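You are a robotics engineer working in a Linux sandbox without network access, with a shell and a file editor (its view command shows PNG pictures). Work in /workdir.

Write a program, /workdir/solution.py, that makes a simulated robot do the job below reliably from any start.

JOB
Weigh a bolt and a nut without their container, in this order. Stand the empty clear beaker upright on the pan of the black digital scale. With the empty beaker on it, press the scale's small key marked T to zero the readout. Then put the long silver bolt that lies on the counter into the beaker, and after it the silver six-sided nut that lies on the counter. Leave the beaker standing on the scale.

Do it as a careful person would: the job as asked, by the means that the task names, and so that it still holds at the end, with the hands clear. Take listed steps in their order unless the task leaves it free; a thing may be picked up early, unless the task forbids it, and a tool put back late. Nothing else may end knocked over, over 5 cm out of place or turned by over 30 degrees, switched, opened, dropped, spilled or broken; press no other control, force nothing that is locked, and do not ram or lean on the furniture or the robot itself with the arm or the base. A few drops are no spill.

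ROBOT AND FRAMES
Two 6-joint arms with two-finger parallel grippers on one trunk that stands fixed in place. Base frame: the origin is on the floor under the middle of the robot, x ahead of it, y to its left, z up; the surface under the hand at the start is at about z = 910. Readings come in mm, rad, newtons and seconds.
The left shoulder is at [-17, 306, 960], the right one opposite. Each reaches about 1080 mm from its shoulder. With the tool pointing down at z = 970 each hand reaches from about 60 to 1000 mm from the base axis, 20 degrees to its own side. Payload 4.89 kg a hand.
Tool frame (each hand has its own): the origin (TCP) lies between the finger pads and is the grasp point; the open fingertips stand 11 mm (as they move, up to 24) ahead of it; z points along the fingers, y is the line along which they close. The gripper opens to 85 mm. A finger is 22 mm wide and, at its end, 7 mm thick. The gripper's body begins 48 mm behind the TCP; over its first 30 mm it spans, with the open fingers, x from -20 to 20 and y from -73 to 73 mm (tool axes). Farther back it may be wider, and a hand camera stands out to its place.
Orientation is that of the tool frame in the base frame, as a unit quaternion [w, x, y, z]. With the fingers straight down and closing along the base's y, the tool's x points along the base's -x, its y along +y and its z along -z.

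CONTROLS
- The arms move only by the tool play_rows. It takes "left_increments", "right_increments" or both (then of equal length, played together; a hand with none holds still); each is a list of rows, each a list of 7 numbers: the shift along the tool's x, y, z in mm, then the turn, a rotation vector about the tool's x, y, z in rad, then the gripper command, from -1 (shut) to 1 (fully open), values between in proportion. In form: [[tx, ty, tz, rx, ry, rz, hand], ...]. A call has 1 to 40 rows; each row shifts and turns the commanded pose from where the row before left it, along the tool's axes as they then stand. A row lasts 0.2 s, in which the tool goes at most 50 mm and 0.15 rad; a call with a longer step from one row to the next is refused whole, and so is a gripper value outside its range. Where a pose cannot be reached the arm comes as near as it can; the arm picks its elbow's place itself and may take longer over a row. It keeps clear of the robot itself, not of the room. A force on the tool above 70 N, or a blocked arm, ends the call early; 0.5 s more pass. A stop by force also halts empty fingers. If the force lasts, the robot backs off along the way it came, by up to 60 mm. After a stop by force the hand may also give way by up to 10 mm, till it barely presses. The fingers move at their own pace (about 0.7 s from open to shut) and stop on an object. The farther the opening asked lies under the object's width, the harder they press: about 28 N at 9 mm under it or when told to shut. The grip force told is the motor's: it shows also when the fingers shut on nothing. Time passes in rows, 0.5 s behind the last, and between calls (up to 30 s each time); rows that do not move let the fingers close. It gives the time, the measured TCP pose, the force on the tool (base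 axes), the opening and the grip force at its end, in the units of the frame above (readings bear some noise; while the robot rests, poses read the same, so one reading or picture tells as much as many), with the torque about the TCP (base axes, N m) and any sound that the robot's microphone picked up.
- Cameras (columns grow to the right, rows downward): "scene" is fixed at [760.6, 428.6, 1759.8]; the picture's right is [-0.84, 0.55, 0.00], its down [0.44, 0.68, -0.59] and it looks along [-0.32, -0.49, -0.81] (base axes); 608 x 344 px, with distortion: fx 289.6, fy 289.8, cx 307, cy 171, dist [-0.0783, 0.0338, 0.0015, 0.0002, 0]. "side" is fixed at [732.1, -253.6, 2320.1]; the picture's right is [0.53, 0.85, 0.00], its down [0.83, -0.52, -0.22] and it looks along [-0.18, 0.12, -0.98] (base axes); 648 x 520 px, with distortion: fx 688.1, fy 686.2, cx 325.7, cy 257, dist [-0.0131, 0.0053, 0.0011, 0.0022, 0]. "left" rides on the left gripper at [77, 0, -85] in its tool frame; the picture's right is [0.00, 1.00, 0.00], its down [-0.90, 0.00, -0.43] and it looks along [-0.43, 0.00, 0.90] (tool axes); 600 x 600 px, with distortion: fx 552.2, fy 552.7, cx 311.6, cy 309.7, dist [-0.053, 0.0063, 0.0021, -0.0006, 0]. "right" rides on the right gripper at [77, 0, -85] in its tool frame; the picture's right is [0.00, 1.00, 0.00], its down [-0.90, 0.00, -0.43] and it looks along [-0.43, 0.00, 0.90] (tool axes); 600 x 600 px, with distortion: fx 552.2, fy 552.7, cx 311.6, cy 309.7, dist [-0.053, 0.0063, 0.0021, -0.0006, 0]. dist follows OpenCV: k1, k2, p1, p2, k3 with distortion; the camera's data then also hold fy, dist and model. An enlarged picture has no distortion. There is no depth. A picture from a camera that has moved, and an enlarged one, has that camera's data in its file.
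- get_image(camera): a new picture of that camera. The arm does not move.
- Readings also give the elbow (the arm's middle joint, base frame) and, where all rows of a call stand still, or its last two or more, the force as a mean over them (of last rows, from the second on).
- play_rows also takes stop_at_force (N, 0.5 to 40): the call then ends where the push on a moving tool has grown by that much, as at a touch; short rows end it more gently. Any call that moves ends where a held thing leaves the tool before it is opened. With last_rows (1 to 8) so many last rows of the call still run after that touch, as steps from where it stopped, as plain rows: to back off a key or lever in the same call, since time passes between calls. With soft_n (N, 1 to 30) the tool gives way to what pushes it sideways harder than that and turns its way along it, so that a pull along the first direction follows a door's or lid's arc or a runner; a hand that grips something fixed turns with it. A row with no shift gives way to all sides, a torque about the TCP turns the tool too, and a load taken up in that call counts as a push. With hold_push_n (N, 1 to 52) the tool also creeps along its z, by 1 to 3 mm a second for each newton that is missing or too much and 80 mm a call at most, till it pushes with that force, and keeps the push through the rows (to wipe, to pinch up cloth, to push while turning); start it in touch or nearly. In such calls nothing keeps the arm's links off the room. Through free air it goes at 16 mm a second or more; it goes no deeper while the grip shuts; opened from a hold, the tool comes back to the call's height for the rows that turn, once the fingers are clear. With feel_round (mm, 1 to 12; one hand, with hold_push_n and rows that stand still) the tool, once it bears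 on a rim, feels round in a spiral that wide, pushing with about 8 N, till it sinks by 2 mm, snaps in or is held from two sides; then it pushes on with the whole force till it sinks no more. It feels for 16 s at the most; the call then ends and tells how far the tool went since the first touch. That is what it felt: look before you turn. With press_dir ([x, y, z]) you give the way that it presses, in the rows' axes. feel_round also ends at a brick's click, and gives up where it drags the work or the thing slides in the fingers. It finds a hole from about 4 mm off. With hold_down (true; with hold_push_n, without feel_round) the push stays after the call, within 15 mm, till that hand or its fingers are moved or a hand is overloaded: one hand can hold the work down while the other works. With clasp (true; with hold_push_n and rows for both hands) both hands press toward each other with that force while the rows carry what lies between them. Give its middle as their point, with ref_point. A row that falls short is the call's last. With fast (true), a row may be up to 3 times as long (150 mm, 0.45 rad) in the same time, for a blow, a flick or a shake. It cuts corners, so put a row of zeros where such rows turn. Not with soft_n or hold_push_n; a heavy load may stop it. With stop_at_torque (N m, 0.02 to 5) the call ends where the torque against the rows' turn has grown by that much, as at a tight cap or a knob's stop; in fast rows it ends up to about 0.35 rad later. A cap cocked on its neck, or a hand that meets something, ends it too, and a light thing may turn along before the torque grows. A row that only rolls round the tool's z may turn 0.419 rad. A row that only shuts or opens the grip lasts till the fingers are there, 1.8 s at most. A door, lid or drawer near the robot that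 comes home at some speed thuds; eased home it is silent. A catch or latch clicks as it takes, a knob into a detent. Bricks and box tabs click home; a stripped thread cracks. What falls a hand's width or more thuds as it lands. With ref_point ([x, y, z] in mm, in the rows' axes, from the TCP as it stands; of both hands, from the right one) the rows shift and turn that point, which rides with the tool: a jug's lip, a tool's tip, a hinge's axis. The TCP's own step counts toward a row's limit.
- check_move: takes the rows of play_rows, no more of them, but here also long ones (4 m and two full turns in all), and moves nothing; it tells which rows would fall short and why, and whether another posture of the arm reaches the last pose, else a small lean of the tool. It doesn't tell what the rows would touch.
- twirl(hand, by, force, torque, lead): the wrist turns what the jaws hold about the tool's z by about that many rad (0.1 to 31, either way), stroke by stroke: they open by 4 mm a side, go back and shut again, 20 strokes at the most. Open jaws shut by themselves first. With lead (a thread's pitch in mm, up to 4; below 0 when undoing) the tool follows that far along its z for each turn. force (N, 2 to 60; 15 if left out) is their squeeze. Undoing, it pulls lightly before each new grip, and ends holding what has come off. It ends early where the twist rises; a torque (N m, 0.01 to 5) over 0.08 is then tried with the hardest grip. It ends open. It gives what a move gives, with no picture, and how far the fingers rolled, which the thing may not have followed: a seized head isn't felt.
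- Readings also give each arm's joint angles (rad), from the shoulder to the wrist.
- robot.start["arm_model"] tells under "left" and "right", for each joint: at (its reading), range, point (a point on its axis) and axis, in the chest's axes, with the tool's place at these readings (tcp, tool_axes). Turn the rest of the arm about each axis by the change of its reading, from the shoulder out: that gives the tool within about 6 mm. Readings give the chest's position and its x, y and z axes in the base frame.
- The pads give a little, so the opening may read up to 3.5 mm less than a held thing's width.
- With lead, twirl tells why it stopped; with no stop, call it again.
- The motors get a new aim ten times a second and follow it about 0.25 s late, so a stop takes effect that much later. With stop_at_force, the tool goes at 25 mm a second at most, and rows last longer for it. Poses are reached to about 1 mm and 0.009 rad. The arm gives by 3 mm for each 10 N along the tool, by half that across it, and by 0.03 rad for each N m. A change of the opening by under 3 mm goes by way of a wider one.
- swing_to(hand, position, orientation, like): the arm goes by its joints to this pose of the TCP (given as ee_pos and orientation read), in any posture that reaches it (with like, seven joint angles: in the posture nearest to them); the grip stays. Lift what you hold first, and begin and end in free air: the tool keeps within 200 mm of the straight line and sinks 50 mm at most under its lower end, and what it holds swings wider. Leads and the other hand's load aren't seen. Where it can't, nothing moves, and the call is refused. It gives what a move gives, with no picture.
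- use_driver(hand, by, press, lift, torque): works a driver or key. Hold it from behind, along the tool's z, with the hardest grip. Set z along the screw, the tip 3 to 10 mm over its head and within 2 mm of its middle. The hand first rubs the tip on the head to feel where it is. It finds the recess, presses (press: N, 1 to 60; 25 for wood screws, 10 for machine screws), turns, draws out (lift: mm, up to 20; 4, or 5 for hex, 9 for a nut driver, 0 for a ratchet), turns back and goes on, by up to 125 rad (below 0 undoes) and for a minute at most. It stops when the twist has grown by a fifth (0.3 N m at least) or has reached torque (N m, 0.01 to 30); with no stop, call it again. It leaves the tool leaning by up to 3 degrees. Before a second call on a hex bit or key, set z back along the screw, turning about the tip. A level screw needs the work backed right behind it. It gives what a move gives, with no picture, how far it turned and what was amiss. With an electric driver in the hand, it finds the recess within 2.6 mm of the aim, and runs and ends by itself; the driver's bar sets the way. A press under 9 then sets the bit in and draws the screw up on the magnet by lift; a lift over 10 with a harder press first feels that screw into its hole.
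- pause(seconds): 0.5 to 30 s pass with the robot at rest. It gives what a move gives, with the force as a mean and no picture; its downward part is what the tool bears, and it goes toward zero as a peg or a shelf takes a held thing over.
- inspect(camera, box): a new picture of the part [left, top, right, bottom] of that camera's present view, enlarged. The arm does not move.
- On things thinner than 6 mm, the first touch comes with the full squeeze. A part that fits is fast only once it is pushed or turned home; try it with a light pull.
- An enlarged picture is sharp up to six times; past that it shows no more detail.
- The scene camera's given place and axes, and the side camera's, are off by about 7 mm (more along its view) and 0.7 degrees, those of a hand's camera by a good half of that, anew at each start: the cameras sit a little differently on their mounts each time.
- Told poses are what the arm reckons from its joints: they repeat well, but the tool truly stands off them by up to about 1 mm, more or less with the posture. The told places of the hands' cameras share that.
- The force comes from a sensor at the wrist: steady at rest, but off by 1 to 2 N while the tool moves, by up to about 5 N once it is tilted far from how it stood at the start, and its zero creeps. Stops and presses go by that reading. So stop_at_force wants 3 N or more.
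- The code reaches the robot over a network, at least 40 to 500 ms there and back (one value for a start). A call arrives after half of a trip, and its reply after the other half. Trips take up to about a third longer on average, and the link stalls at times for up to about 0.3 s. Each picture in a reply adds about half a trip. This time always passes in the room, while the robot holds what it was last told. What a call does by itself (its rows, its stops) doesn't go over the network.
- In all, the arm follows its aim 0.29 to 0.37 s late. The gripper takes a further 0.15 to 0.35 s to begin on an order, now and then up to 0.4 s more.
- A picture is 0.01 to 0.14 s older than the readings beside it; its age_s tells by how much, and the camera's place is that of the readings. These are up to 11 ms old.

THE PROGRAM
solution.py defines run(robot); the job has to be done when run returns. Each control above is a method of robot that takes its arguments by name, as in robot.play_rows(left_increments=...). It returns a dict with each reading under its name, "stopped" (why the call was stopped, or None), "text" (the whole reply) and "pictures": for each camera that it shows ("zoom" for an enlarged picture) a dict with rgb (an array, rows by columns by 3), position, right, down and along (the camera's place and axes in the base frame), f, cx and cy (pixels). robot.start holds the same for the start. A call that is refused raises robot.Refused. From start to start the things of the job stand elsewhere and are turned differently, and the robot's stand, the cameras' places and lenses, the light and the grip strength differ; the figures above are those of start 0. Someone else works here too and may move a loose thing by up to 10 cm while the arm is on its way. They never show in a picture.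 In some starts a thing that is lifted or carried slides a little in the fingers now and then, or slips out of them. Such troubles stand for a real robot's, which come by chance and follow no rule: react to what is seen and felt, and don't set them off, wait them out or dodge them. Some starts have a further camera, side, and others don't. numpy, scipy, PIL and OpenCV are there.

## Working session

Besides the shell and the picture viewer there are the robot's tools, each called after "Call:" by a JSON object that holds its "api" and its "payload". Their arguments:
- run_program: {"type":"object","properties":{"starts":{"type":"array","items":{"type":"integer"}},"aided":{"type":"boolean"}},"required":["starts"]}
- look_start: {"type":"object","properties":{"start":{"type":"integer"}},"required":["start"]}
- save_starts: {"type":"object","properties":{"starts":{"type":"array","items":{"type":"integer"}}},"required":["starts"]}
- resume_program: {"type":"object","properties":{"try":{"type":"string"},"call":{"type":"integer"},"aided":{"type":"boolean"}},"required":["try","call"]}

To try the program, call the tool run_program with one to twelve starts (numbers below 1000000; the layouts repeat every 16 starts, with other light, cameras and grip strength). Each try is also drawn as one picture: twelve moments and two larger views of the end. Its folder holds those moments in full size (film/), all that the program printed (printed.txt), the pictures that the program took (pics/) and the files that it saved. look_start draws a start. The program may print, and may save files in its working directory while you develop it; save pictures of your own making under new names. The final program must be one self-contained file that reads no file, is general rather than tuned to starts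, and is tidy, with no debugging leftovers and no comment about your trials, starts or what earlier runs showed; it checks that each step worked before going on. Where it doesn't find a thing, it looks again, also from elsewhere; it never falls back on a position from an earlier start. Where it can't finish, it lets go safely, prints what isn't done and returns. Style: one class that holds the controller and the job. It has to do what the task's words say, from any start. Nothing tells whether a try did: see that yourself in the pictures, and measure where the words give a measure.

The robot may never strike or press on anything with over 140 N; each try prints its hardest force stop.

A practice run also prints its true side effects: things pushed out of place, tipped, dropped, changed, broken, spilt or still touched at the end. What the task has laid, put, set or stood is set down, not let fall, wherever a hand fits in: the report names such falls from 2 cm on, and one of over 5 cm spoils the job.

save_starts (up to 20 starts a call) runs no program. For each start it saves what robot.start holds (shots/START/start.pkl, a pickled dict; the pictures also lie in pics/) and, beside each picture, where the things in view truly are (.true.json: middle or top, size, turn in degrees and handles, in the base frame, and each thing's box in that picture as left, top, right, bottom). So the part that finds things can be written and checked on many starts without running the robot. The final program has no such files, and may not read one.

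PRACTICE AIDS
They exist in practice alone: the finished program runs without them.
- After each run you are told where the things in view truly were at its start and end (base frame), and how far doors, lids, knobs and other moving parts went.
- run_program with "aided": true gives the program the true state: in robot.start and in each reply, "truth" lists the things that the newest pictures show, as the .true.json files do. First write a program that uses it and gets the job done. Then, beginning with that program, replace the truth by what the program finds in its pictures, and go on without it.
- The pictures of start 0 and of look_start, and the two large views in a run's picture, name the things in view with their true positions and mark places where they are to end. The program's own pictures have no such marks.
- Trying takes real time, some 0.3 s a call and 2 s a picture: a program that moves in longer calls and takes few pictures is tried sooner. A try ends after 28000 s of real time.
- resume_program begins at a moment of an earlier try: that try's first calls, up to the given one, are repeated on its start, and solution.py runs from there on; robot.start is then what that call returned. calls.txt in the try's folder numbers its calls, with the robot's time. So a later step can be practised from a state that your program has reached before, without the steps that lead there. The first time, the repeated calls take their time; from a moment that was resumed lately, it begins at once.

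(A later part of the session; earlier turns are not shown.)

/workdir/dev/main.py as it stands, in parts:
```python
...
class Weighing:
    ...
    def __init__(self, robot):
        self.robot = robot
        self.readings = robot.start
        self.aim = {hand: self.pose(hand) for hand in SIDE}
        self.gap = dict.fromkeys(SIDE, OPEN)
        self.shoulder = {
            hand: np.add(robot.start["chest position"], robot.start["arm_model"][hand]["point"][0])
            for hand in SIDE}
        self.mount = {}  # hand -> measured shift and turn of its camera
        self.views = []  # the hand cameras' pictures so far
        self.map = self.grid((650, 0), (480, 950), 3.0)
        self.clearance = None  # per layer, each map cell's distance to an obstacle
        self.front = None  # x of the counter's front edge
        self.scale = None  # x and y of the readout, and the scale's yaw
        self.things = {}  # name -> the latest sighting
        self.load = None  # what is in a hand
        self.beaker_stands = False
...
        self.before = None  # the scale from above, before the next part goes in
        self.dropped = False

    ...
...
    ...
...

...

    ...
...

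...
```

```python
                                                  (0, 0.17, -0.17, 0.35, -0.35)):
                axes = self.pointing_down(thing["yaw"] + twist, pitch)
                cost = (5 * self.swing(hand, (foot, axes)) + 50 * abs(pitch)
                        + 25 * (hand != self.at_work()))
                if name == "beaker":
                    grasp = (foot + (0, 0, GRIP_HEIGHT), axes)
                    poses = [grasp, self.raised(grasp, hover), (pan + (0, 0, 130), axes)]
                    spout_at_pad = abs(np.sin(twist)) > 0.8
                    yield cost + 40 * spout_at_pad, hand, OPEN, poses, (hand, grasp, OPEN)
                    continue
                for extra, gap, shift in self.part_grips(thing, twist):
                    corner = np.array([np.clip(25 * pitch, -7, 7), 0, self.tip_ahead(gap)])
                    place = foot - axes @ (corner + (shift, 0, 0))
                    place[2] = foot[2] - (axes @ (10 * np.sign(pitch), 0, corner[2]))[2]
                    poses = [(place, axes), self.raised((place, axes), hover)]
                    if abs(corner[0] + shift) < 9 and shift * pitch >= 0:
                        yield cost + extra, hand, gap, poses, (hand, (place, axes), gap)

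    def part_grips(self, thing, twist):
        """Yield (cost, opening, shift along the pad) for pads turned by twist against a part."""
        askew = abs(self.wrap(twist, thing["period"]))
        if thing["length"] < 30:
            cost, gap = 50 * askew, 30.0
        elif askew < 0.6:
            cost, gap = 100 * askew, 26.0 + 18 * askew
        elif askew > 1.5:
            cost, gap = 90.0, 62.0
        else:
            return
        for tight, shift in itertools.product((0, 8), (0, 7, -7)):
            yield cost + 1.5 * tight + 2.5 * abs(shift), gap - tight, shift

    def carry_beaker(self, hand):
        """Carry it low and in stages, watching that it has not sunk in the fingers."""
        axes = self.aim[hand][1]
        route = self.beaker_route(hand)
        apart = self.off_scale(route) - BEAKER_RADIUS
        near, over = np.argmax(apart < 15), np.argmax(apart < -12)
        stops = {*range(40, near - 15, 40), near, over, len(route) - 1} - {0}
        sunk, here = 0.0, 0
        for stop in sorted(stops):
            foot = COUNTER + 14 if stop <= near else SCALE_TOP + 12
            height = foot + GRIP_HEIGHT + sunk
            if here == 0 or here <= near:
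                self.move(hand, (np.append(route[here], height), axes), 10)
            sunk = self.beaker_sunk(hand)
            if here > near and self.aim[hand][0][2] - GRIP_HEIGHT - sunk < SCALE_TOP - 5:
                self.move(hand, (np.append(route[near], self.aim[hand][0][2]), axes), 10)
                raise RuntimeError("the beaker slid down beside the scale")
            if here <= near:
                self.require(sunk < 10, "the beaker slid in the fingers")
                height = foot + GRIP_HEIGHT + sunk
                self.move(hand, (np.append(route[here], height), axes), 10)
            self.move(hand, (np.append(route[stop], self.aim[hand][0][2]), axes), CARRY_STEP)
            here = stop

    def beaker_route(self, hand):
        """Points 5 mm apart from the beaker to the pan, straight or round a corner."""
        (x, y, z), axes = self.aim[hand]
        goal = self.from_scale(PAN_MIDDLE)
        corners = [goal, (x - 50, y), (x, goal[1]), (x - 50, (y + goal[1]) / 2),
                   (x - 50, goal[1]), (goal[0], y)]
        options = []
        for corner in corners:
            legs = [np.linspace(a, b, int(np.linalg.norm(np.subtract(a, b)) / 5) + 1, False)
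                    for a, b in (((x, y), corner), (corner, goal))]
            route = np.vstack(legs + [goal])
            poses = [(np.append(point, z + 14), axes) for point in route[:3:-4]]
            options.append((len(route) / 5, hand, self.width(hand), poses, route))
        route, room = self.cheapest(options)
        self.require(room > -2, "there is no free way to the scale")
        return route

    def beaker_sunk(self, hand):
        """How far the rim is now under where it was grasped."""
        view, place = self.look(hand), self.aim[hand][0]
        top = place[2] - GRIP_HEIGHT + RIM_HEIGHT
        score, sunk = max((self.find_rim(view, place, 4, top - sunk)["score"], sunk)
                          for sunk in np.arange(-6.0, 44.0, 2.0))
        self.require(score > 0.15, "the beaker is not seen in the hand")
        return abs(sunk)

    def carry_part(self, hand):
        """Carry it low to the side of the scale, and only there lift it over the rim."""
        self.move(hand, self.raised(self.aim[hand], 32), 15)
        middle = self.things["beaker"]["place"]
        over = np.append(middle, SCALE_TOP + BEAKER_HEIGHT + self.tip_ahead(10) + 16)
        here = self.to_scale(self.aim[hand][0][:2]) - PAN_MIDDLE
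        side = np.copysign(1, here[1])
        goal = self.best_pose(hand, lambda axes: [over], (0, 0.1), self.scale[2] - side * np.pi / 2)
        if np.linalg.norm(here) > 125:
            beside = np.append(self.from_scale(PAN_MIDDLE + (0, side * 125)), COUNTER + 58)
            if self.room(hand, (beside, goal[1])) > ROOM / 2:
                self.travel(hand, (beside, goal[1]))
        self.travel(hand, goal)

    def lower_into_beaker(self, hand, part):
        """Go in as deep as the hand fits, and open only as far as it takes to let go."""
        over = self.aim[hand]
        for shift in (0, 6, -6):
            self.beaker_stands = (self.sight("beaker", self.look(hand))
                                  and self.on_pan(self.things["beaker"]))
            self.require(self.beaker_stands, "the beaker is no longer seen on the pan")
            offset = over[1] @ (self.load["foot"][0] / 2 + shift, 0, 0)
            over = (np.append(self.things["beaker"]["place"] - offset[:2], over[0][2]), over[1])
            self.move(hand, over, 10)
            deepest = SCALE_TOP + BEAKER_HEIGHT - PARTS[part]["depth"]
            if self.move(hand, self.raised(over, deepest - over[0][2]), 5, stop_at_force=3):
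                self.move(hand, self.raised(self.aim[hand], 1.5))
            if self.aim[hand][0][2] < deepest + 6:
                self.load = None
                self.set_gap(hand, self.width(hand) + 6)
            self.move(hand, over, 15)
            if self.load is None:
                return
        raise RuntimeError(f"the {part} does not pass the rim")

    def let_go(self):
        """Set down whatever is held: the beaker where it is, a part on a free spot."""
        if self.load is None:
            return
        name, hand = self.load["name"], self.load["hand"]
        try:
            if name in PARTS:
                self.move(hand, self.raised(self.aim[hand], 25), 15)
                spot = np.append(self.free_spot(hand), COUNTER + 50)
                self.travel(hand, self.best_pose(hand, lambda axes: [spot], (0, 0.17)))
            self.feel_down(hand, 45)
        finally:
            self.load = None
            place = self.aim[hand][0][:2]
            self.things[name] = dict(self.things[name], place=place, level=self.level_at(place))
        self.set_gap(hand, min(self.width(hand) + 16, OPEN))
        self.move(hand, self.raised(self.aim[hand], 58), 15)

    def feel_down(self, hand, depth):
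        return self.move(hand, self.raised(self.aim[hand], -depth), 1.5, stop_at_force=3)

    # ---------------------------------------------------------------- looking for things

    def look(self, camera, reply=None):
        """Take a picture, free it of distortion, and keep it for the map if a hand took it."""
        picture = (reply or self.robot.get_image(camera=camera))["pictures"][camera]
        lens = np.array([[picture["f"], 0, picture["cx"]],
                         [0, picture.get("fy", picture["f"]), picture["cy"]], [0, 0, 1.0]])
        distortion = np.array(picture.get("dist", np.zeros(5)), float)
        view = dict(camera=camera, lens=lens, place=np.array(picture["position"], float),
                    axes=np.column_stack([picture["right"], picture["down"], picture["along"]]),
                    rgb=cv2.undistort(np.asarray(picture["rgb"], np.uint8), lens, distortion))
        if camera in SIDE:
            view.update(pose=self.pose(camera), aim=self.aim[camera], gap=self.width(camera))
            self.views.append(view)
            self.classify(view)
            self.clearance = None
        return view

    def look_at(self, point, distance, hands=SIDE, yaw=None, pitches=(0, 0.2, 0.45)):
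        """Bring a hand camera to that distance from a point and take a picture, if one can."""
        options = []
        for hand, turn, pitch in itertools.product(hands, np.radians(range(0, 360, 20)), pitches):
            axes = self.pointing_down((yaw or 0) + turn, pitch)
            along = axes @ (-np.sin(CAMERA_SLANT), 0, np.cos(CAMERA_SLANT))
            pose = (point - distance * along - axes @ CAMERA_PLACE, axes)
            hidden = self.distances(point - np.outer((40, 70, 100, 130), along)).min() < 8
            cost = (4 * self.swing(hand, pose) + (4 if yaw is None else 40) * abs(self.wrap(turn))
                    + 80 * abs(pitch) + 60 * hidden + 15 * (hand != self.at_work())
                    + 0.05 * np.linalg.norm(point - self.shoulder[hand]))
            options.append((cost, hand, OPEN, [pose], (hand, pose)))
        choice, room = self.cheapest(options)
        return self.look_from(*choice) if room > ROOM / 2 else None

    def look_from(self, hand, pose):
        self.make_way_for(hand)
        self.travel(hand, pose)
        self.set_gap(hand, OPEN)
        return self.look(hand)

    def look_at_readout(self, hand):
        view = self.look_at(np.append(self.scale[:2], SCALE_TOP), 260, [hand], self.scale[2])
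        self.require(view and self.find_readout(view, self.scale), "the readout is not seen")
        self.scale = view["scale"]
        return view

    def overview(self):
        """The scale from straight over the beaker, always from the same pose."""
        if self.before:
            views = [self.look_from(self.before["camera"], self.before["aim"])]
        else:
            point = np.append(self.things["beaker"]["place"], SCALE_TOP + BEAKER_HEIGHT)
            views = (self.look_at(point, 215, [hand], self.scale[2] + turn, [-CAMERA_SLANT])
                     for hand in SIDE for turn in np.pi / 2 * SIDE[hand] * np.array([-1, 0, 1]))
        for view in views:
            if view and self.find_readout(view, self.scale):
                return view
        raise RuntimeError("the readout is not seen from above")

    def calibrate(self, hand):
        """Find how the camera sits on the hand, from views of the readout and the key."""
        for guess in self.scale_guesses():
            first = self.look_at(np.append(guess[:2], SCALE_TOP), 360, [hand])
            if first and self.find_readout(first, guess):
                break
        else:
            raise RuntimeError("the scale is not seen")
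        self.scale, views = first["scale"], [first]
        point = np.append(self.from_scale(KEY / 3), SCALE_TOP)
        for yaw in np.array([1.0, -1.0, 0.5, -0.5]) * SIDE[hand]:
            view = self.look_at(point, 245, [hand], yaw)
            if view and self.find_readout(view, self.scale):
                views.append(view)
            if len(views) == 3:
                break
        self.require(len(views) == 3, "the readout is seen from too few sides")

        def misfit(values):
            mount, marks = values[:6], values[6:8] + MARKS @ self.turn(values[8]).T
            errors = [mount[:3] / 5, mount[3:] / 0.008]
            for view in views:
                off = np.vstack([self.to_plane(view, view["marks"][:4], SCALE_TOP, mount),
                                 self.to_plane(view, view["marks"][4:], KEY_TOP, mount)]) - marks
                errors += [off.mean(axis=0) / 0.5, (off - off.mean(axis=0)).ravel() / 0.3]
            return np.concatenate(errors)

        fit = optimize.least_squares(misfit, np.append(np.zeros(6), self.scale), x_scale="jac")
        self.require(np.abs(fit.fun[6:]).max() < 5, "the views of the scale disagree")
        self.mount[hand], self.scale, self.clearance = fit.x[:6], fit.x[6:], None

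    def scale_guesses(self):
        if self.scale is not None:
            yield self.scale
        fixed = (self.look(camera) for camera in self.robot.start["pictures"] if camera not in SIDE)
        for view in itertools.chain(fixed, self.views[:6], self.sweep((500, 0))):
            score, guess = self.spot_scale(view)
            if score > 0.15:
                yield guess

    def locate(self, name):
        """Get a fresh, close sight of a thing: where it last was, else wherever it may be."""
        height = BEAKER_HEIGHT if name == "beaker" else 0.0
        checked = []
        for hint in self.hints(name):
            if any(np.linalg.norm(hint["place"] - place) < 15 for place in checked[1:]):
                continue
            checked.append(hint["place"])
            view = self.look_at(np.append(hint["place"], hint["level"] + height), 290 - height / 2)
            if view and self.sight(name, view):
                return
        raise RuntimeError(f"the {name} is not found")

    def hints(self, name):
        last = self.things.get(name)
        if last:
            yield last
        earlier = [] if last else self.views[::-1]
        for view in itertools.chain(earlier, self.sweep(last["place"] if last else (800, 150))):
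            yield from self.detect(name, view)

    def sweep(self, near):
        """Views of the whole counter, nearest first; then of the pan round the beaker."""
        spots = sorted(itertools.product((480, 760), range(-700, 701, 280)),
                       key=lambda spot: np.linalg.norm(np.subtract(spot, near)))
        looks = [((*spot, COUNTER), 450, None) for spot in spots]
        if self.beaker_stands:
            middle = self.things["beaker"]["place"]
            looks[2:2] = [((*middle - self.turn(yaw) @ (50, 0), SCALE_TOP), 290, yaw)
                          for yaw in (-2.4, -1.2, 0.0, 1.2, 2.4) if self.dropped]
        for point, distance, yaw in looks:
            view = self.look_at(np.array(point), distance, yaw=yaw)
            if view:
                yield view

    def sight(self, name, view):
        """Note where a thing is, if the view shows it."""
        found = self.detect(name, view)
        if found:
            self.things[name], self.clearance = found[0], None
        return bool(found)

    def detect(self, name, view):
        """What looks like that thing on the counter or the scale, the likeliest first."""
        found = []
        for level in (COUNTER, SCALE_TOP):
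            z = level + (RIM_HEIGHT if name == "beaker" else 4)
            middle = self.to_plane(view, view["lens"][None, :2, 2], z)[0]
            height = view["place"][2] - z
            reach, cell = 0.8 * height, max(height / 450, 0.4)
            if name == "beaker":
                rim = self.find_rim(view, middle, reach, z, cell)
                if rim["score"] > (0.4 if level == COUNTER else 0.2):
                    found.append(dict(rim, level=level))
            else:
                grid = self.grid(middle, reach, cell)
                blobs = self.blobs(view, grid, z, self.contrast(view, grid, level) > 1, name)
                found += [dict(blob, level=level, score=-np.linalg.norm(blob["place"] - middle))
                          for blob in blobs]
        found = [thing for thing in found if thing["level"] == self.level_at(thing["place"])]
        return sorted(found, key=lambda thing: -thing["score"])

    # ---------------------------------------------------------------- reading pictures

    @staticmethod
    def colour(rgb):
        """Lightness, warmth and tint on a log scale, so that shade changes only the first."""
        mix = np.float32([[1 / 3, 1, 1], [1 / 3, 0, -1.6], [1 / 3, -1, 0.6]])
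        return np.log(np.float32(rgb) + 10) @ mix

    @staticmethod
    def lightness(rgb):
        return np.log(rgb.mean(axis=2, dtype=np.float32) + 10)

    @staticmethod
    def morph(image, operation, radius):
        disc = cv2.getStructuringElement(cv2.MORPH_ELLIPSE, (2 * round(radius) + 1,) * 2)
        if image.dtype == bool:
            return cv2.morphologyEx(np.uint8(image), operation, disc) > 0
        return cv2.morphologyEx(image, operation, disc)

    def classify(self, view):
        """Mark the pixels that show the bare counter and those that show something black."""
        colour, unhidden = self.colour(cv2.medianBlur(view["rgb"], 5)), self.unhidden(view)
        sample = colour[unhidden][::37]
        view["wood"] = np.median(sample[sample[:, 0] > np.percentile(sample[:, 0], 90) - 0.45], 0)
        woods = [other["wood"] for other in self.views if other["camera"] == view["camera"]]
        light, warmth, tint = cv2.split(colour - np.median(woods, axis=0))
        bare = (light > -0.9) & (np.abs(warmth) < 0.12) & (np.abs(tint) < 0.07)
        labels, _ = ndimage.label((cv2.medianBlur(np.uint8(bare), 7) > 0) & unhidden)
        pixel = (view["place"][2] - COUNTER) / view["lens"][0, 0]
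        large = np.bincount(labels.ravel()) * pixel ** 2 > 50 ** 2
        view["bare"] = large[labels] & (labels > 0)
        view["black"] = (light < -1.0) & (warmth < 0) & unhidden

    def unhidden(self, view):
        """The pixels that the camera's own fingers do not cover."""
        hulls = []
        if view["camera"] in SIDE:
            (place, axes), inner, tip = view["pose"], view["gap"] / 2, self.tip_ahead(view["gap"])
            slack = 1.5 if view["camera"] in self.mount else 8.0
            for side, (thick, wide, front, back) in itertools.product(
                    (-1, 1), ((11, 14, 0, 40), (20, 40, 38, 70))):
                box = itertools.product((-thick - slack, thick + slack),
                                        (side * (inner - slack), side * (inner + wide + slack)),
                                        (tip - front + slack, tip - back))
                hulls.append(place + np.array(list(box)) @ axes.T)
        return ~self.covered(view, hulls)

    def covered(self, view, hulls):
        mask = np.zeros(view["rgb"].shape[:2], np.uint8)
        for points in hulls:
            cv2.fillConvexPoly(mask, cv2.convexHull(np.int32(self.to_pixels(view, points))), 1)
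        return mask > 0

    def spot_scale(self, view):
        """The best match, and its score, for a dark slab with a light window in one end."""
        grid = self.grid((650, 0), (480, 800), 4.0)
        light = self.lightness(self.flatten(view, grid, SCALE_TOP))
        seen = np.float32(self.flatten(view, grid, SCALE_TOP, self.unhidden(view)))
        offsets = self.cells(self.grid((0, 0), 152, 4.0))

        def mean(image, zone):
            return cv2.filter2D(image, -1, np.float32(zone / zone.sum()))

        matches = []
        for yaw in np.radians(range(-180, 180, 10)):
            local = offsets @ self.turn(yaw)
            edge = self.outside(local, SCALE_HALF, SCALE_CORNER)
            window = self.outside(local + SCALE_MIDDLE, READOUT_HALF)
            around = (edge > 8) & (edge < 22)
            ground = mean(light, around)
            uneven = np.sqrt(np.maximum(mean(light ** 2, around) - ground ** 2, 0))
            darker = ground - mean(light, (edge > -12) & (edge < 0))
            lighter = mean(light, window < -2) - mean(light, (window > 2) & (window < 10))
            score = np.sqrt(np.maximum(darker, 0) * np.maximum(lighter, 0)) - uneven
            _, top, _, cell = cv2.minMaxLoc(score * (mean(seen, edge < 0) > 0.8))
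            readout = self.on_grid(grid, cell) - self.turn(yaw) @ SCALE_MIDDLE
            matches.append((top, np.append(readout, yaw)))
        return max(matches, key=lambda match: match[0])

    def find_readout(self, view, near):
        """Find the light window with the key's mark beside it, and note them in the view."""
        cell = 0.3
        grid = self.grid(near, 130, cell)
        grey = self.flatten(view, grid, SCALE_TOP).mean(axis=2, dtype=np.float32)
        grey = cv2.GaussianBlur(grey, (0, 0), 1)
        seen = self.flatten(view, grid, SCALE_TOP, self.unhidden(view))
        dark, light = np.percentile(grey[seen], (8, 92))
        for share in (0.45, 0.3, 0.6):
            bright = np.uint8((grey > dark + share * (light - dark)) & seen)
            outlines = cv2.findContours(bright, cv2.RETR_LIST, cv2.CHAIN_APPROX_SIMPLE)[0]
            boxes = [cv2.minAreaRect(outline) for outline in outlines]
            windows = [box for box in boxes
                       if np.abs(np.sort(box[1]) * cell / 2 / READOUT_HALF - 1).max() < 0.12]
            keys = [self.on_grid(grid, box[0]) for box in boxes
                    if min(box[1]) * cell > 5 and max(box[1]) * cell < 13]
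            for window, key, flip in itertools.product(windows, keys, (0, 180)):
                middle, (first, second) = self.on_grid(grid, window[0]), window[1]
                yaw = self.wrap(np.radians(window[2] + 90 * (first > second) + flip))
                marks = middle + MARKS @ self.turn(yaw).T
                if np.linalg.norm(key - marks[4]) < 6:
                    corners = self.on_grid(grid, cv2.boxPoints(window))
                    order = np.linalg.norm(marks[:4, None] - corners, axis=2).argmin(axis=1)
                    marks = np.insert(np.vstack([corners[order], key]), 2, SCALE_TOP, axis=1)
                    view.update(scale=np.append(middle, yaw), marks=self.to_pixels(view, marks))
                    return True
        return False

    def glyphs(self, view):
        """The dark figures of the readout; the text runs from the last row to the first."""
        grid = self.grid(view["scale"], READOUT_HALF - 0.9, 0.3, view["scale"][2])
        grey = cv2.cvtColor(self.flatten(view, grid, SCALE_TOP), cv2.COLOR_RGB2GRAY)
        return cv2.GaussianBlur(grey, (0, 0), 1) < np.percentile(grey, (2, 70)).mean()

    def shows_zero(self, view):
        """Whether a single figure stands before the unit, with one hole nearly its own height."""
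        labels, _ = ndimage.label(self.glyphs(view))
        signs = [labels[box] == index for index, box in enumerate(ndimage.find_objects(labels), 1)]
        signs = [sign for sign in signs if sign.sum() > 40 and min(sign.shape) > 3]
        if len(signs) != 2:
            return False
        holes = ndimage.find_objects(ndimage.label(ndimage.binary_fill_holes(signs[1]) ^ signs[1])[0])
        return any(hole[1].stop - hole[1].start > 0.5 * signs[1].shape[1] for hole in holes)

    def find_rim(self, view, near, reach, z, cell=0.5):
        """The best match for a thin dark ring at height z; its yaw is the way of the spout."""
        grid = self.grid(near, reach + 44, cell)
        light = self.lightness(self.flatten(view, grid, z))
        light = cv2.GaussianBlur(light, (0, 0), max(0.4 / cell, 0.6))
        seen = np.float32(self.flatten(view, grid, z, self.unhidden(view)))
        dark = np.minimum(self.morph(light, cv2.MORPH_BLACKHAT, 2.5 / cell) / 0.25, 1) * seen
        off = np.linalg.norm(self.cells(self.grid((0, 0), 42, cell)), axis=2) - RIM_RADIUS

        def mean(band):
            band = np.float32(band / band.sum())
            return cv2.filter2D(dark, -1, band) / np.maximum(cv2.filter2D(seen, -1, band), 0.35)

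        match = mean(np.exp(-(off / 0.9) ** 2)) - mean(np.exp(-(np.abs(off) - 4) ** 2))
        edge = round(44 / cell)
        _, score, _, best = cv2.minMaxLoc(match[edge:-edge, edge:-edge])
        column, row = np.add(best, edge)
        yaws, fan = np.radians(range(0, 360, 3)), np.radians(range(-12, 13, 2))

        def darkness(radius):
            ray = radius / cell * np.exp(1j * (yaws[:, None] + fan))
            return ndimage.map_coordinates(dark, [row + ray.imag, column + ray.real], order=1)

        spout = darkness(RIM_RADIUS + 4.2 - 9 * np.abs(fan)) - 0.5 * darkness(RIM_RADIUS)
        return dict(place=self.on_grid(grid, (column, row)), score=score, length=0.0,
                    yaw=yaws[spout.mean(axis=1).argmax()])

    def contrast(self, view, grid, level):
        """How much each cell stands out from the counter or pan around it; over 1 is clear."""
        cell, z = grid[0][0, 0], level + 4
        if level == COUNTER:
            other = ~self.flatten(view, grid, z, view["bare"] | ~self.unhidden(view))
            ground = ~self.morph(other, cv2.MORPH_OPEN, 13 / cell)
        else:
            ground = self.outside(self.to_scale(self.cells(grid)) - PAN_MIDDLE, PAN_HALF + 8) < 0
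        ground &= self.flatten(view, grid, z, self.unhidden(view) & ~self.behind_glass(view))
        ground = self.morph(ground, cv2.MORPH_ERODE, 1.2 / cell)
        if not ground.any():
            return np.zeros(ground.shape)
        nearest = ndimage.distance_transform_edt(~ground, return_distances=False, return_indices=True)
        rgb = self.flatten(view, grid, z)[tuple(nearest)]
        off = (cv2.GaussianBlur(self.colour(rgb), (0, 0), max(0.5 / cell, 0.7))
               - self.colour(cv2.medianBlur(rgb, 2 * round(20 / cell) + 1)))
        return np.hypot(off[..., 0] / 0.3, np.minimum(off[..., 1], 0) / 0.11) * ground

    def behind_glass(self, view):
        beaker = self.things["beaker"]
        return self.covered(view, [[(*beaker["place"] + self.turn(yaw) @ (BEAKER_RADIUS + 1, 0), z)
                                    for yaw in np.radians(range(0, 360, 15))
                                    for z in beaker["level"] + np.array([0, BEAKER_HEIGHT])]])

    def change(self, before, view, grid, z):
        """How much each cell differs between two views from one pose; over 1 is clear."""
        was, now = (cv2.GaussianBlur(self.colour(self.flatten(each, grid, z)), (0, 0), 1.2)
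                    for each in (before, view))
        now -= np.median(now - was, axis=(0, 1))
        off = now - np.clip(now, self.morph(was, cv2.MORPH_ERODE, 2),
                            self.morph(was, cv2.MORPH_DILATE, 2))
        seen = self.flatten(view, grid, z, self.unhidden(view))
        return np.hypot(off[..., 0] / 0.18, off[..., 1] / 0.1) * seen

    def blobs(self, view, grid, z, mask, part):
        """The patches of a mask that have a part's size; a pad fits along their yaw."""
        cell, limits = grid[0][0, 0], PARTS[part]
        light = cv2.GaussianBlur(self.lightness(self.flatten(view, grid, z)), (0, 0), 0.5 / cell)
        slope = ndimage.sobel(light, 1) + 1j * ndimage.sobel(light, 0)
        seen = self.flatten(view, grid, z, self.unhidden(view))
        labels, _ = ndimage.label(self.morph(mask, cv2.MORPH_CLOSE, 1.5 / cell))
        areas = np.bincount(labels.ravel()) * cell ** 2
        found = []
        for index in np.flatnonzero((areas > 65) & (areas < 700)):
            points = self.on_grid(grid, np.argwhere(labels == index)[:, ::-1])
            axis = np.linalg.eigh(np.cov(points.T))[1][:, 1]
            yaw, period = np.arctan2(axis[1], axis[0]), np.pi
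            low, high = np.percentile(points @ self.turn(yaw), (1, 99), axis=0)
            place, (length, width) = self.turn(yaw) @ (low + high) / 2, high - low
            patch = self.morph(labels == index, cv2.MORPH_DILATE, 2 / cell)
            if not (limits["length"][0] < length < limits["length"][1]
                    and limits["width"][0] < width < limits["width"][1] and seen[patch].all()):
                continue
            if part == "nut":
                ways, weights = np.angle(slope[patch]), np.abs(slope[patch]) ** 2
                six, four = (np.sum(weights * np.exp(1j * fold * ways)) for fold in (6, 4))
                if abs(six) > abs(four):
                    yaw, period = np.angle(six) / 6 + np.pi / 2, np.pi / 3
            found.append(dict(place=place, yaw=yaw, period=period, length=length))
        return found

    # ---------------------------------------------------------------- obstacles

    def build_map(self):
        """Space is free where a camera has seen the counter through it, and above that.

        What is left counts as an obstacle; only large black ones reach into the top layer.
        The scale and the beaker are left out, since their shapes are known.
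        """
        cells, cell = self.cells(self.map), self.map[0][0, 0]

        def anywhere(mask, height):
            return np.any([self.flatten(view, self.map, COUNTER + height, view[mask])
                           for view in self.views if view["place"][2] > COUNTER + height + 30], 0)

        free, black = anywhere("bare", 0), anywhere("black", 0)
        counts = free.sum(axis=0)
        self.front = cells[0, np.argmax(counts > 0.5 * counts.max()), 0]
        free |= cells[..., 0] < self.front + 30
        if self.scale is not None:
            apart = self.off_scale(cells)
            free |= (apart < 5) | ((apart < 35) & black)
        for name, thing in self.things.items():
            local = (cells - thing["place"]) @ self.turn(thing["yaw"])
            half = {"beaker": (42, 42), "bolt": (28, 8), "nut": (12, 12)}[name]
            free |= self.outside(local, np.array(half), half[1]) < 0
        tall = self.morph(black & ~free, cv2.MORPH_CLOSE, 9 / cell)
        tall = ndimage.binary_propagation(self.morph(tall, cv2.MORPH_ERODE, 30 / cell), mask=tall)
        self.clearance = []
        for height in LAYERS[:-1]:
            free |= anywhere("bare", height) | (~tall & (height == LAYERS[-2]))
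            open_space = np.uint8(self.morph(free, cv2.MORPH_CLOSE, 1))
            self.clearance.append(cv2.distanceTransform(open_space, cv2.DIST_L2, 5))
        self.clearance = np.minimum(np.dstack(self.clearance), 1000) * cell - cell / 2

    def distances(self, points, with_beaker=True):
        """Each point's distance from the nearest thing that stands on the counter."""
        if self.clearance is None:
            self.build_map()
        frame, size = self.map
        index = np.round((points[:, :2] - frame[:2, 2]) / frame[0, 0]).astype(int)
        column, row = np.clip(index, 0, np.subtract(size, 1)).T
        beside, tops = [self.clearance[row, column]], [COUNTER + LAYERS[1:]]
        if self.scale is not None:
            beside.append(self.off_scale(points[:, :2]))
            tops.append(SCALE_TOP)
        if with_beaker and "beaker" in self.things:
            beaker = self.things["beaker"]
            beside.append(np.linalg.norm(points[:, :2] - beaker["place"], axis=1) - BEAKER_RADIUS - 1)
            tops.append(beaker["level"] + BEAKER_HEIGHT)
        beside, above = np.column_stack(beside), points[:, 2:] - np.hstack(tops)
        return np.hypot(np.maximum(beside, 0), np.maximum(above, 0)).min(axis=1)

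    def free_spot(self, hand):
        """The nearest place on the counter with room all round and well within reach."""
        cells = self.cells(self.map)[::4, ::4].reshape(-1, 2)
        room = self.distances(np.insert(cells, 2, COUNTER, axis=1))
        reach = np.linalg.norm(cells - self.shoulder[hand][:2], axis=1)
        cells = cells[(room > 60) & (cells[:, 0] > self.front + 100) & (reach < 830)]
        self.require(len(cells), "the counter has no free spot")
        return cells[np.linalg.norm(cells - self.aim[hand][0][:2], axis=1).argmin()]

    def room(self, hand, pose, gap=None):
        """The clearance of hand and arm in a pose; minus infinity where it is out of reach."""
        arm = self.arm(hand, pose)
        if arm is None:
            return -np.inf
        gap = self.width(hand) if gap is None else gap
        pad, tip = gap / 2, self.tip_ahead(gap)
        knuckle, crank = np.array([pad + 26, tip - 51]), np.array([min(58 + gap / 5, 63), -66 - gap / 3.6])
        finger = [(7.5, pad + 3.5, tip - 3.5, 3.5), (4, pad + 7, tip - 14, 7), (4, pad + 7, tip - 28, 7),
                  (7, pad + 9, tip - 43, 7.5), *((7, *at, 8) for at in np.linspace(knuckle, crank, 4))]
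        balls = [np.multiply(ball, (x, y, 1, 1)) for ball in finger for x in (-1, 1) for y in (-1, 1)]
        balls += [(0, y, z, 21) for y in (-21, 21) for z in (-68, -90)]
        balls += [(0, 0, -z, 42) for z in (125, 165, 205, 245, 275)]
        balls = np.array(balls + [(82, 0, -101, 21), (55, 0, -114, 10)])
        centres = np.vstack([pose[0] + balls[:, :3] @ pose[1].T, arm])
        radii = np.append(balls[:, 3], np.full(len(arm), 48.0))
        beaker = self.things.get("beaker")
        in_hand = self.load is not None and self.load["name"] == "beaker"
        astride = gap > 80 and beaker and np.linalg.norm(pose[0][:2] - beaker["place"]) < 5
        if in_hand:
            centres, radii = np.vstack([centres, pose[0]]), np.append(radii, BEAKER_RADIUS + 4)
        return (self.distances(centres, not (in_hand or astride)) - radii).min()

    def cheapest(self, options):
        """Of (cost, hand, opening, poses, choice), the best choice and its clearance."""
        best = (np.inf, None, -np.inf)
        for cost, hand, gap, poses, choice in sorted(options, key=lambda option: option[0]):
            if cost >= best[0]:
                break
            rooms = np.array([ROOM] + [self.room(hand, pose, gap) for pose in poses])
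            lack = ROOM - np.minimum(rooms, ROOM)
            cost += 3 * lack.max() + 3 * lack.mean() + 25 * max(3 - rooms.min(), 0)
            if cost < best[0]:
                best = (cost, choice, rooms.min())
        return best[1:]

    def best_pose(self, hand, places, pitches, yaw=None):
        """The pose at the first of some places, turned so that the hand has room at them all."""
        options = []
        for turn, pitch in itertools.product(np.radians(range(-180, 180, 15)), pitches):
            wanted = self.yaw_of(self.aim[hand]) if yaw is None else yaw
            axes = self.pointing_down(wanted + turn, pitch)
            poses = [(place, axes) for place in places(axes)]
            cost = 10 * abs(self.wrap(turn, np.pi)) + 3 * self.swing(hand, poses[0]) + 300 * pitch
            options.append((cost, hand, None, poses, poses[0]))
        pose, room = self.cheapest(options)
        self.require(room > 0, "the hand cannot get there")
        return pose

    # ---------------------------------------------------------------- moving

    def pose(self, hand):
        w, x, y, z = self.readings[f"{hand}_orientation"]
        return np.array(self.readings[f"{hand}_ee_pos"], float), Rotation.from_quat([x, y, z, w]).as_matrix()

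    def width(self, hand):
        return self.readings[f"{hand}_grip_width"]

    def rest_pose(self, hand, aside=540.0):
        return np.array([380.0, SIDE[hand] * aside, COUNTER + 350]), self.pointing_down(0, 0)

    def park(self, hand, aside=540.0):
        self.travel(hand, self.rest_pose(hand, aside))

    def at_work(self):
        """The hand that is not parked."""
        return max(SIDE, key=lambda hand: np.linalg.norm(self.aim[hand][0] - self.rest_pose(hand)[0]))

    def make_way_for(self, hand):
        self.park("left" if hand == "right" else "right")

    def travel(self, hand, goal):
        """Go to a pose by the shortest clear way: straight, or higher up and nearer the robot."""
        start = self.aim[hand]
        if self.rows_between(hand, start, goal, FREE_STEP) < 0.05:
            return self.move(hand, goal)
        routes = [[start, goal]]
        for rise, pull in itertools.product((0, 25, 55, 100, 170), (0, 90, 220)):
            z = max(start[0][2], goal[0][2]) + rise
            vias = [(np.array([min(x, max(x - pull, 380)), y, z]), axes)
                    for (x, y, _), axes in (start, goal)]
            routes.append([start, *vias, goal])
        options = []
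        for route in routes:
            poses = []
            for a, b in itertools.pairwise(route):
                count = int(np.ceil(self.rows_between(hand, a, b, 20.0)))
                poses += self.between(hand, a, b, np.linspace(0, 1, count + 1)[1:])
            options.append((0.5 * len(poses) + len(route), hand, None, poses, route))
        route, room = self.cheapest(options)
        tightest = min(self.room(hand, start), self.room(hand, goal), 4)
        self.require(room > tightest - 3, "there is no clear way for the arm")
        for pose in route[1:]:
            self.move(hand, pose, CARRY_STEP if self.load else FREE_STEP)

    def move(self, hand, goal, step=FREE_STEP, **guard):
        """Go straight to a pose. With a guard, tell whether a touch stopped the hand."""
        start = self.aim[hand]
        count = self.rows_between(hand, start, goal, step)
        if count * step < 0.4:
            return False
        shares = np.linspace(0, 1, int(np.ceil(count)) + 1)
        if not guard:
            shares = np.convolve(np.pad(shares, (2, 3), "edge"), np.ones(3) / 3, "valid")
        rows = [[*a[1].T @ (b[0] - a[0]), *Rotation.from_matrix(a[1].T @ b[1]).as_rotvec()]
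                for a, b in itertools.pairwise(self.between(hand, start, goal, shares))]
        stopped = any(self.play(hand, rows[at:at + 40], **guard) for at in range(0, len(rows), 40))
        reached = self.pose(hand)
        arrived = not stopped and self.rows_between(hand, reached, goal, 16.0) < 0.25
        self.aim[hand] = self.between(hand, goal, reached, [0.3])[0] if arrived else reached
        if self.load and self.width(self.load["hand"]) < max(self.load["width"] - 8, 2.5):
            name, self.load = self.load["name"], None
            place = (reached[0] if name == "beaker" else (start[0] + reached[0]) / 2)[:2]
            self.things[name] = dict(self.things[name], place=place, level=self.level_at(place))
            self.set_gap(hand, OPEN if name == "beaker" else 0.0)
            self.move(hand, self.raised(reached, max(COUNTER + 155 - reached[0][2], 0)), 15)
            raise RuntimeError(f"the {name} slipped out of the fingers")
        self.require(arrived or (stopped and guard), f"the {hand} hand did not get to its pose")
        return stopped

    def play(self, hand, rows, **guard):
        grip = 2 * self.gap[hand] / OPEN - 1
        rows = [[float(value) for value in (*row, grip)] for row in rows]
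        self.readings = self.robot.play_rows(**{f"{hand}_increments": rows}, **guard)
        return bool(self.readings["stopped"])

    def set_gap(self, hand, gap):
        if gap != self.gap[hand]:
            self.gap[hand] = gap
            if self.play(hand, np.zeros((1, 6))):
                self.aim[hand] = self.pose(hand)

    def between(self, hand, start, goal, shares):
        """Poses on the straight way, turning the way round that the wrist allows."""
        first, last = self.heading(hand, start), self.heading(hand, goal)
        lean = Rotation.from_euler("z", -first) * Rotation.from_matrix(start[1])
        change = (lean.inv() * Rotation.from_euler("z", -last) * Rotation.from_matrix(goal[1]))
        shares = np.reshape(shares, (-1, 1))
        if not len(shares):
            return []
        turns = (Rotation.from_euler("z", first + shares * (last - first)) * lean
                 * Rotation.from_rotvec(shares * change.as_rotvec()))
        return list(zip(start[0] + shares * (goal[0] - start[0]), turns.as_matrix()))

    def rows_between(self, hand, start, goal, step):
        swing = self.heading(hand, goal) - self.heading(hand, start)
        swung = Rotation.from_euler("z", swing).as_matrix() @ start[1]
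        lean = Rotation.from_matrix(swung.T @ goal[1]).magnitude()
        return max(np.linalg.norm(goal[0] - start[0]) / step, np.hypot(swing, lean) / TURN_STEP)

    # ---------------------------------------------------------------- the robot's geometry

    @staticmethod
    def pointing_down(yaw, pitch):
        """Tool axes with level pads; at yaw 0 the camera is toward the robot, pitch leans out."""
        return Rotation.from_euler("ZY", [yaw, np.pi - pitch]).as_matrix()

    @staticmethod
    def yaw_of(pose):
        return np.arctan2(-pose[1][0, 1], pose[1][1, 1])

    @staticmethod
    def raised(pose, height):
        return pose[0] + (0, 0, height), pose[1]

    @staticmethod
    def tip_ahead(gap):
        """How far the fingertips stand ahead of the TCP at an opening."""
        return np.sqrt(57.5 ** 2 - (gap / 2 - 5.7) ** 2) - 33.3

    def pan_angle(self, hand, pose):
        x, y, _ = pose[0] - WRIST_BEHIND * pose[1][:, 2] - self.shoulder[hand]
        return np.arctan2(y, x) + SIDE[hand] * np.arcsin(min(WRIST_ASIDE / np.hypot(x, y), 1))

    def heading(self, hand, pose):
        """The tool's yaw, counted through the wrist's range without a jump."""
        pan = self.pan_angle(hand, pose)
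        return pan + self.wrap(self.yaw_of(pose) - pan)

    def swing(self, hand, pose):
        return abs(self.heading(hand, pose) - self.heading(hand, self.aim[hand]))

    def arm(self, hand, pose):
        """Points along the wrist and the forearm, or None where the pose is out of reach."""
        pan, shoulder = self.pan_angle(hand, pose), self.shoulder[hand]
        ahead = np.array([np.cos(pan), np.sin(pan), 0])
        left = np.array([-np.sin(pan), np.cos(pan), 0])
        link = np.cross(pose[1][:, 2], left)
        link /= np.linalg.norm(link)
        bend = pose[0] - WRIST_BEHIND * pose[1][:, 2] - WRIST_LINK * link
        end = bend + SIDE[hand] * WRIST_ASIDE * left
        out, up = (end - shoulder) @ ahead, end[2] - shoulder[2]
        span = np.hypot(out, up)
        if out < 40 or span > UPPER_ARM + FOREARM - 12 or abs(self.heading(hand, pose) - pan) > 2.9:
            return None
        rise = np.arctan2(up, out) + np.arccos(
            (span ** 2 + UPPER_ARM ** 2 - FOREARM ** 2) / (2 * span * UPPER_ARM))
        elbow = shoulder + UPPER_ARM * (np.cos(rise) * ahead + (0, 0, np.sin(rise)))
        return np.vstack([np.linspace(bend + 50 * link, bend - 25 * link, 3), (bend + end) / 2,
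                          end + SIDE[hand] * 20 * left, np.linspace(end, elbow, 8)])

    # ---------------------------------------------------------------- plane and camera geometry

    @staticmethod
    def turn(angle):
        return np.array([[np.cos(angle), -np.sin(angle)], [np.sin(angle), np.cos(angle)]])

    @staticmethod
    def wrap(angle, period=2 * np.pi):
        return (angle + period / 2) % period - period / 2

    @staticmethod
    def outside(points, half, corner=0.0):
        """Signed distance from a rectangle about the origin with rounded corners."""
        x, y = np.moveaxis(np.abs(points) - half + corner, -1, 0)
        return np.hypot(np.maximum(x, 0), np.maximum(y, 0)) + np.minimum(np.maximum(x, y), 0) - corner

    def from_scale(self, point):
        return self.scale[:2] + self.turn(self.scale[2]) @ point

    def to_scale(self, points):
        return (points - self.scale[:2]) @ self.turn(self.scale[2])

    def off_scale(self, points):
        return self.outside(self.to_scale(points) - SCALE_MIDDLE, SCALE_HALF, SCALE_CORNER)

    def level_at(self, place):
        return SCALE_TOP if self.off_scale(place) < 0 else COUNTER

    def grid(self, middle, half, cell, yaw=0.0):
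        """A level raster: the matrix from (column, row, 1) to (x, y, 1), and its size."""
        count = np.round(np.broadcast_to(half, 2) / cell).astype(int)
        frame = np.eye(3)
        frame[:2, :2] = self.turn(yaw) * cell
        frame[:2, 2] = np.asarray(middle)[:2] - frame[:2, :2] @ count
        return frame, tuple(int(n) for n in 2 * count + 1)

    @staticmethod
    def on_grid(grid, cells):
        return np.asarray(cells, float) @ grid[0][:2, :2].T + grid[0][:2, 2]

    def cells(self, grid):
        return self.on_grid(grid, np.dstack(np.meshgrid(*map(np.arange, grid[1]))))

    def projection(self, view, mount=None):
        if mount is None:
            mount = self.mount.get(view["camera"], np.zeros(6))
        axes = view["axes"] @ Rotation.from_rotvec(mount[3:]).as_matrix()
        place = view["place"] + view["axes"] @ mount[:3]
        return view["lens"] @ axes.T @ np.column_stack([np.eye(3), -place])

    def homography(self, view, z, mount=None):
        return self.projection(view, mount) @ np.array([[1, 0, 0], [0, 1, 0], [0, 0, z], [0, 0, 1]])

    def to_pixels(self, view, points):
        seen = np.insert(np.asarray(points), 3, 1, axis=1) @ self.projection(view).T
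        return seen[:, :2] / np.maximum(seen[:, 2:], 1.0)

    def to_plane(self, view, pixels, z, mount=None):
        points = np.insert(pixels, 2, 1, axis=1) @ np.linalg.inv(self.homography(view, z, mount)).T
        return points[:, :2] / points[:, 2:]

    def flatten(self, view, grid, z, mask=None):
        """The picture, or a mask of its pixels, laid out on a raster at height z."""
        matrix, flags = self.homography(view, z) @ grid[0], cv2.WARP_INVERSE_MAP
        if mask is None:
            return cv2.warpPerspective(view["rgb"], matrix, grid[1], flags=flags | cv2.INTER_LINEAR,
                                       borderMode=cv2.BORDER_REPLICATE)
        return cv2.warpPerspective(mask.view(np.uint8), matrix, grid[1], flags=flags) > 0


def run(robot):
    Weighing(robot).run()
```

```text
New file created successfully at /workdir/dev/main.py
```

```bash
cd /workdir && sed -i 's/        self.beaker_stands = False/        self.beaker_stands = False\n        self.pressed = False/' dev/main.py && cat > dev/debug.py <<'E'


import pickle, time, traceback
NAMES = {'beaker': 'lab beaker', 'bolt': '40 mm M5 bolt', 'nut': 'M8 nut'}
class Debug(Weighing):
    def __init__(s, robot):
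        np.set_printoptions(precision=1, suppress=True, linewidth=200)
        s.truth = {}; s.was = {}; s.lines = []
        super().__init__(robot); s.note(robot.start)
    def log(s, *a): s.lines.append(f"{s.readings['time']:6.1f} " + ' '.join(map(str, a)))
    def note(s, r):
        for x in r.get('truth') or []: s.truth[x['name']] = x
        for n in (*NAMES.values(), 'kitchen scale', 'insulating tape', 'small carton'):
            o = s.truth.get(n)
            if o:
                v = (o['centre'], o['yaw'], o['tilt'])
                if n in s.was and s.was[n] != v: s.log('        TRUE', n, v)
                s.was[n] = v
    def play(s, hand, rows, **g):
        out = super().play(hand, rows, **g); r = s.readings; p = s.pose(hand)
        s.log('  ', hand[0], len(rows), p[0], 'yaw %.0f lean %.0f' % (np.degrees(s.yaw_of(p)), np.degrees(np.arccos(min(1, -p[1][2, 2])))), 'w', s.width(hand), g.get('stop_at_force', ''), (r['stopped'] or '')[:75], r.get('heard') or '')
        s.note(r); return out
    def look(s, camera, reply=None):
        reply = reply or s.robot.get_image(camera=camera); s.note(reply)
        v = super().look(camera, reply); v['truth'] = dict(s.truth); v['t'] = s.readings['time']; v['things'] = dict(s.things)
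        s.log('   look', camera, len(s.views) - 1); return v
    def detect(s, name, view):
        f = super().detect(name, view); view.setdefault('asked', []).append(name)
        t = view['truth'].get(NAMES[name])
        s.log('   detect', name, 'in', [i for i, v in enumerate(s.views) if v is view], [(x['place'], round(float(np.degrees(x['yaw']))), x['level'], round(float(x['score']), 2), round(float(x['length']), 1)) for x in f], 'true', t and (t['centre'], t['yaw']))
        return f
    def plan_grasp(s, name, hover):
        c = super().plan_grasp(name, hover); s.log('   plan', name, c[0], c[1][0], 'gap', c[2], 'room %.1f' % s.room(c[0], c[1], c[2])); return c
    def beaker_sunk(s, hand):
        x = super().beaker_sunk(hand); s.log('   sunk', x); return x
    def calibrate(s, hand):
        super().calibrate(hand); s.log('CAL', hand, s.mount[hand][:3], np.degrees(s.mount[hand][3:]), s.scale)
    def attempt(s, name, step):
        def wrapped():
            try: step()
            except RuntimeError as e: s.log('TROUBLE', e); raise
        s.log('STEP', name); return super().attempt(name, wrapped)
def run(robot):
    d = Debug(robot)
    try: d.run()
    finally:
        open('log.txt', 'w').write('\n'.join(d.lines) + '\n')
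        for v in d.views:
            v['rgb'] = cv2.imencode('.png', v['rgb'])[1]; v.pop('bare'); v.pop('black')
        pickle.dump(dict(views=d.views, mount=d.mount, scale=d.scale, things=d.things, shoulder=d.shoulder), open('views.pkl', 'wb'))
        print('cpu %.0f' % time.process_time())
E
cat dev/main.py dev/debug.py > solution.py; python3 -c "import solution"; df -h . | tail -1
```

```text
/dev/vda        252G  2.0G   80G   3% /
```

Call:
{"api": "run_program", "payload": {"starts": [4], "aided": true}}

```text
start 4: the program ran to its end; ended at 514 s after 237 calls; force stops 0; side effects: none; picture: runs/007_start4/film.png
truly, at the start (base frame, mm): lab beaker middle [601.0, -174.0, 957.0], turned 175.0 degrees; kitchen scale pan top [538.0, 141.0, 928.0], turned -90.0 degrees; kitchen scale tare button middle [434.0, 86.0, 929.0], slid to -0.0 (shut 0.0, open 2.0); 40 mm M5 bolt middle [414.0, 493.0, 914.0], turned -105.0 degrees; M8 nut middle [658.0, 157.0, 913.0], turned -168.0 degrees; kitchen scale middle [520.0, 141.0, 919.0], turned -90.0 degrees
truly, at the end (base frame, mm): lab beaker middle [540.0, 140.0, 975.0], turned 175.0 degrees; kitchen scale pan top [538.0, 141.0, 928.0], turned -90.0 degrees; kitchen scale tare button middle [434.0, 86.0, 929.0], slid to -0.0 (shut 0.0, open 2.0); 40 mm M5 bolt middle [414.0, 493.0, 914.0], turned -105.0 degrees; M8 nut middle [658.0, 157.0, 913.0], turned -168.0 degrees; small carton right flap middle [540.0, 583.0, 1020.0], turned to -0.0 degrees (shut 0.0, open 150.0); black printer door middle [648.0, -592.0, 1132.0], turned to 0.0 degrees (shut 0.0, open 100.0); small carton left flap middle [540.0, 688.0, 1020.0], turned to -0.0 degrees (shut 0.0, open 150.0);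 small carton middle [540.0, 635.0, 964.0], turned -90.0 degrees; insulating tape middle [500.0, 471.0, 919.0], turned -90.0 degrees; large carton right flap middle [613.0, 842.0, 1075.0], turned to -0.0 degrees (shut 0.0, open 150.0)
truly, parts that move: kitchen scale tare button slides from 0 (shut) to 2 (open) mm: -0 at the start, -0 to 1.5 on the way, -0 at the end; small carton right flap turns from 0 (shut) to 150 (open) degrees: -0 at the start, -0 to -0 on the way, -0 at the end; small carton left flap turns from 0 (shut) to 150 (open) degrees: -0 at the start, -0 to -0 on the way, -0 at the end; large carton right flap turns from 0 (shut) to 150 (open) degrees: -0 at the start, -0 to -0 on the way, -0 at the end; black printer door turns from 0 (shut) to 100 (open) degrees: 0 at the start, 0 to 0 on the way, 0 at the end
Done: find the scale
Trying to stand the beaker on the scale: the beaker slid in the fingers
Done: stand the beaker on the scale
Done: zero the readout
Trying to put the bolt into the beaker: the fingers missed the bolt
Trying to put the bolt into the beaker: the fingers missed the bolt
Trying to put the bolt into the beaker: the fingers missed the bolt
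Trying to put the bolt into the beaker: the fingers missed the bolt
Trying to put the bolt into the beaker: the fingers missed the bolt
Trying to put the bolt into the beaker: the fingers missed the bolt
Trying to put the bolt into the beaker: the fingers missed the bolt
Trying to put the bolt into the beaker: the fingers missed the bolt
Not done: put the bolt into the beaker; put the nut into the beaker
cpu 33
```

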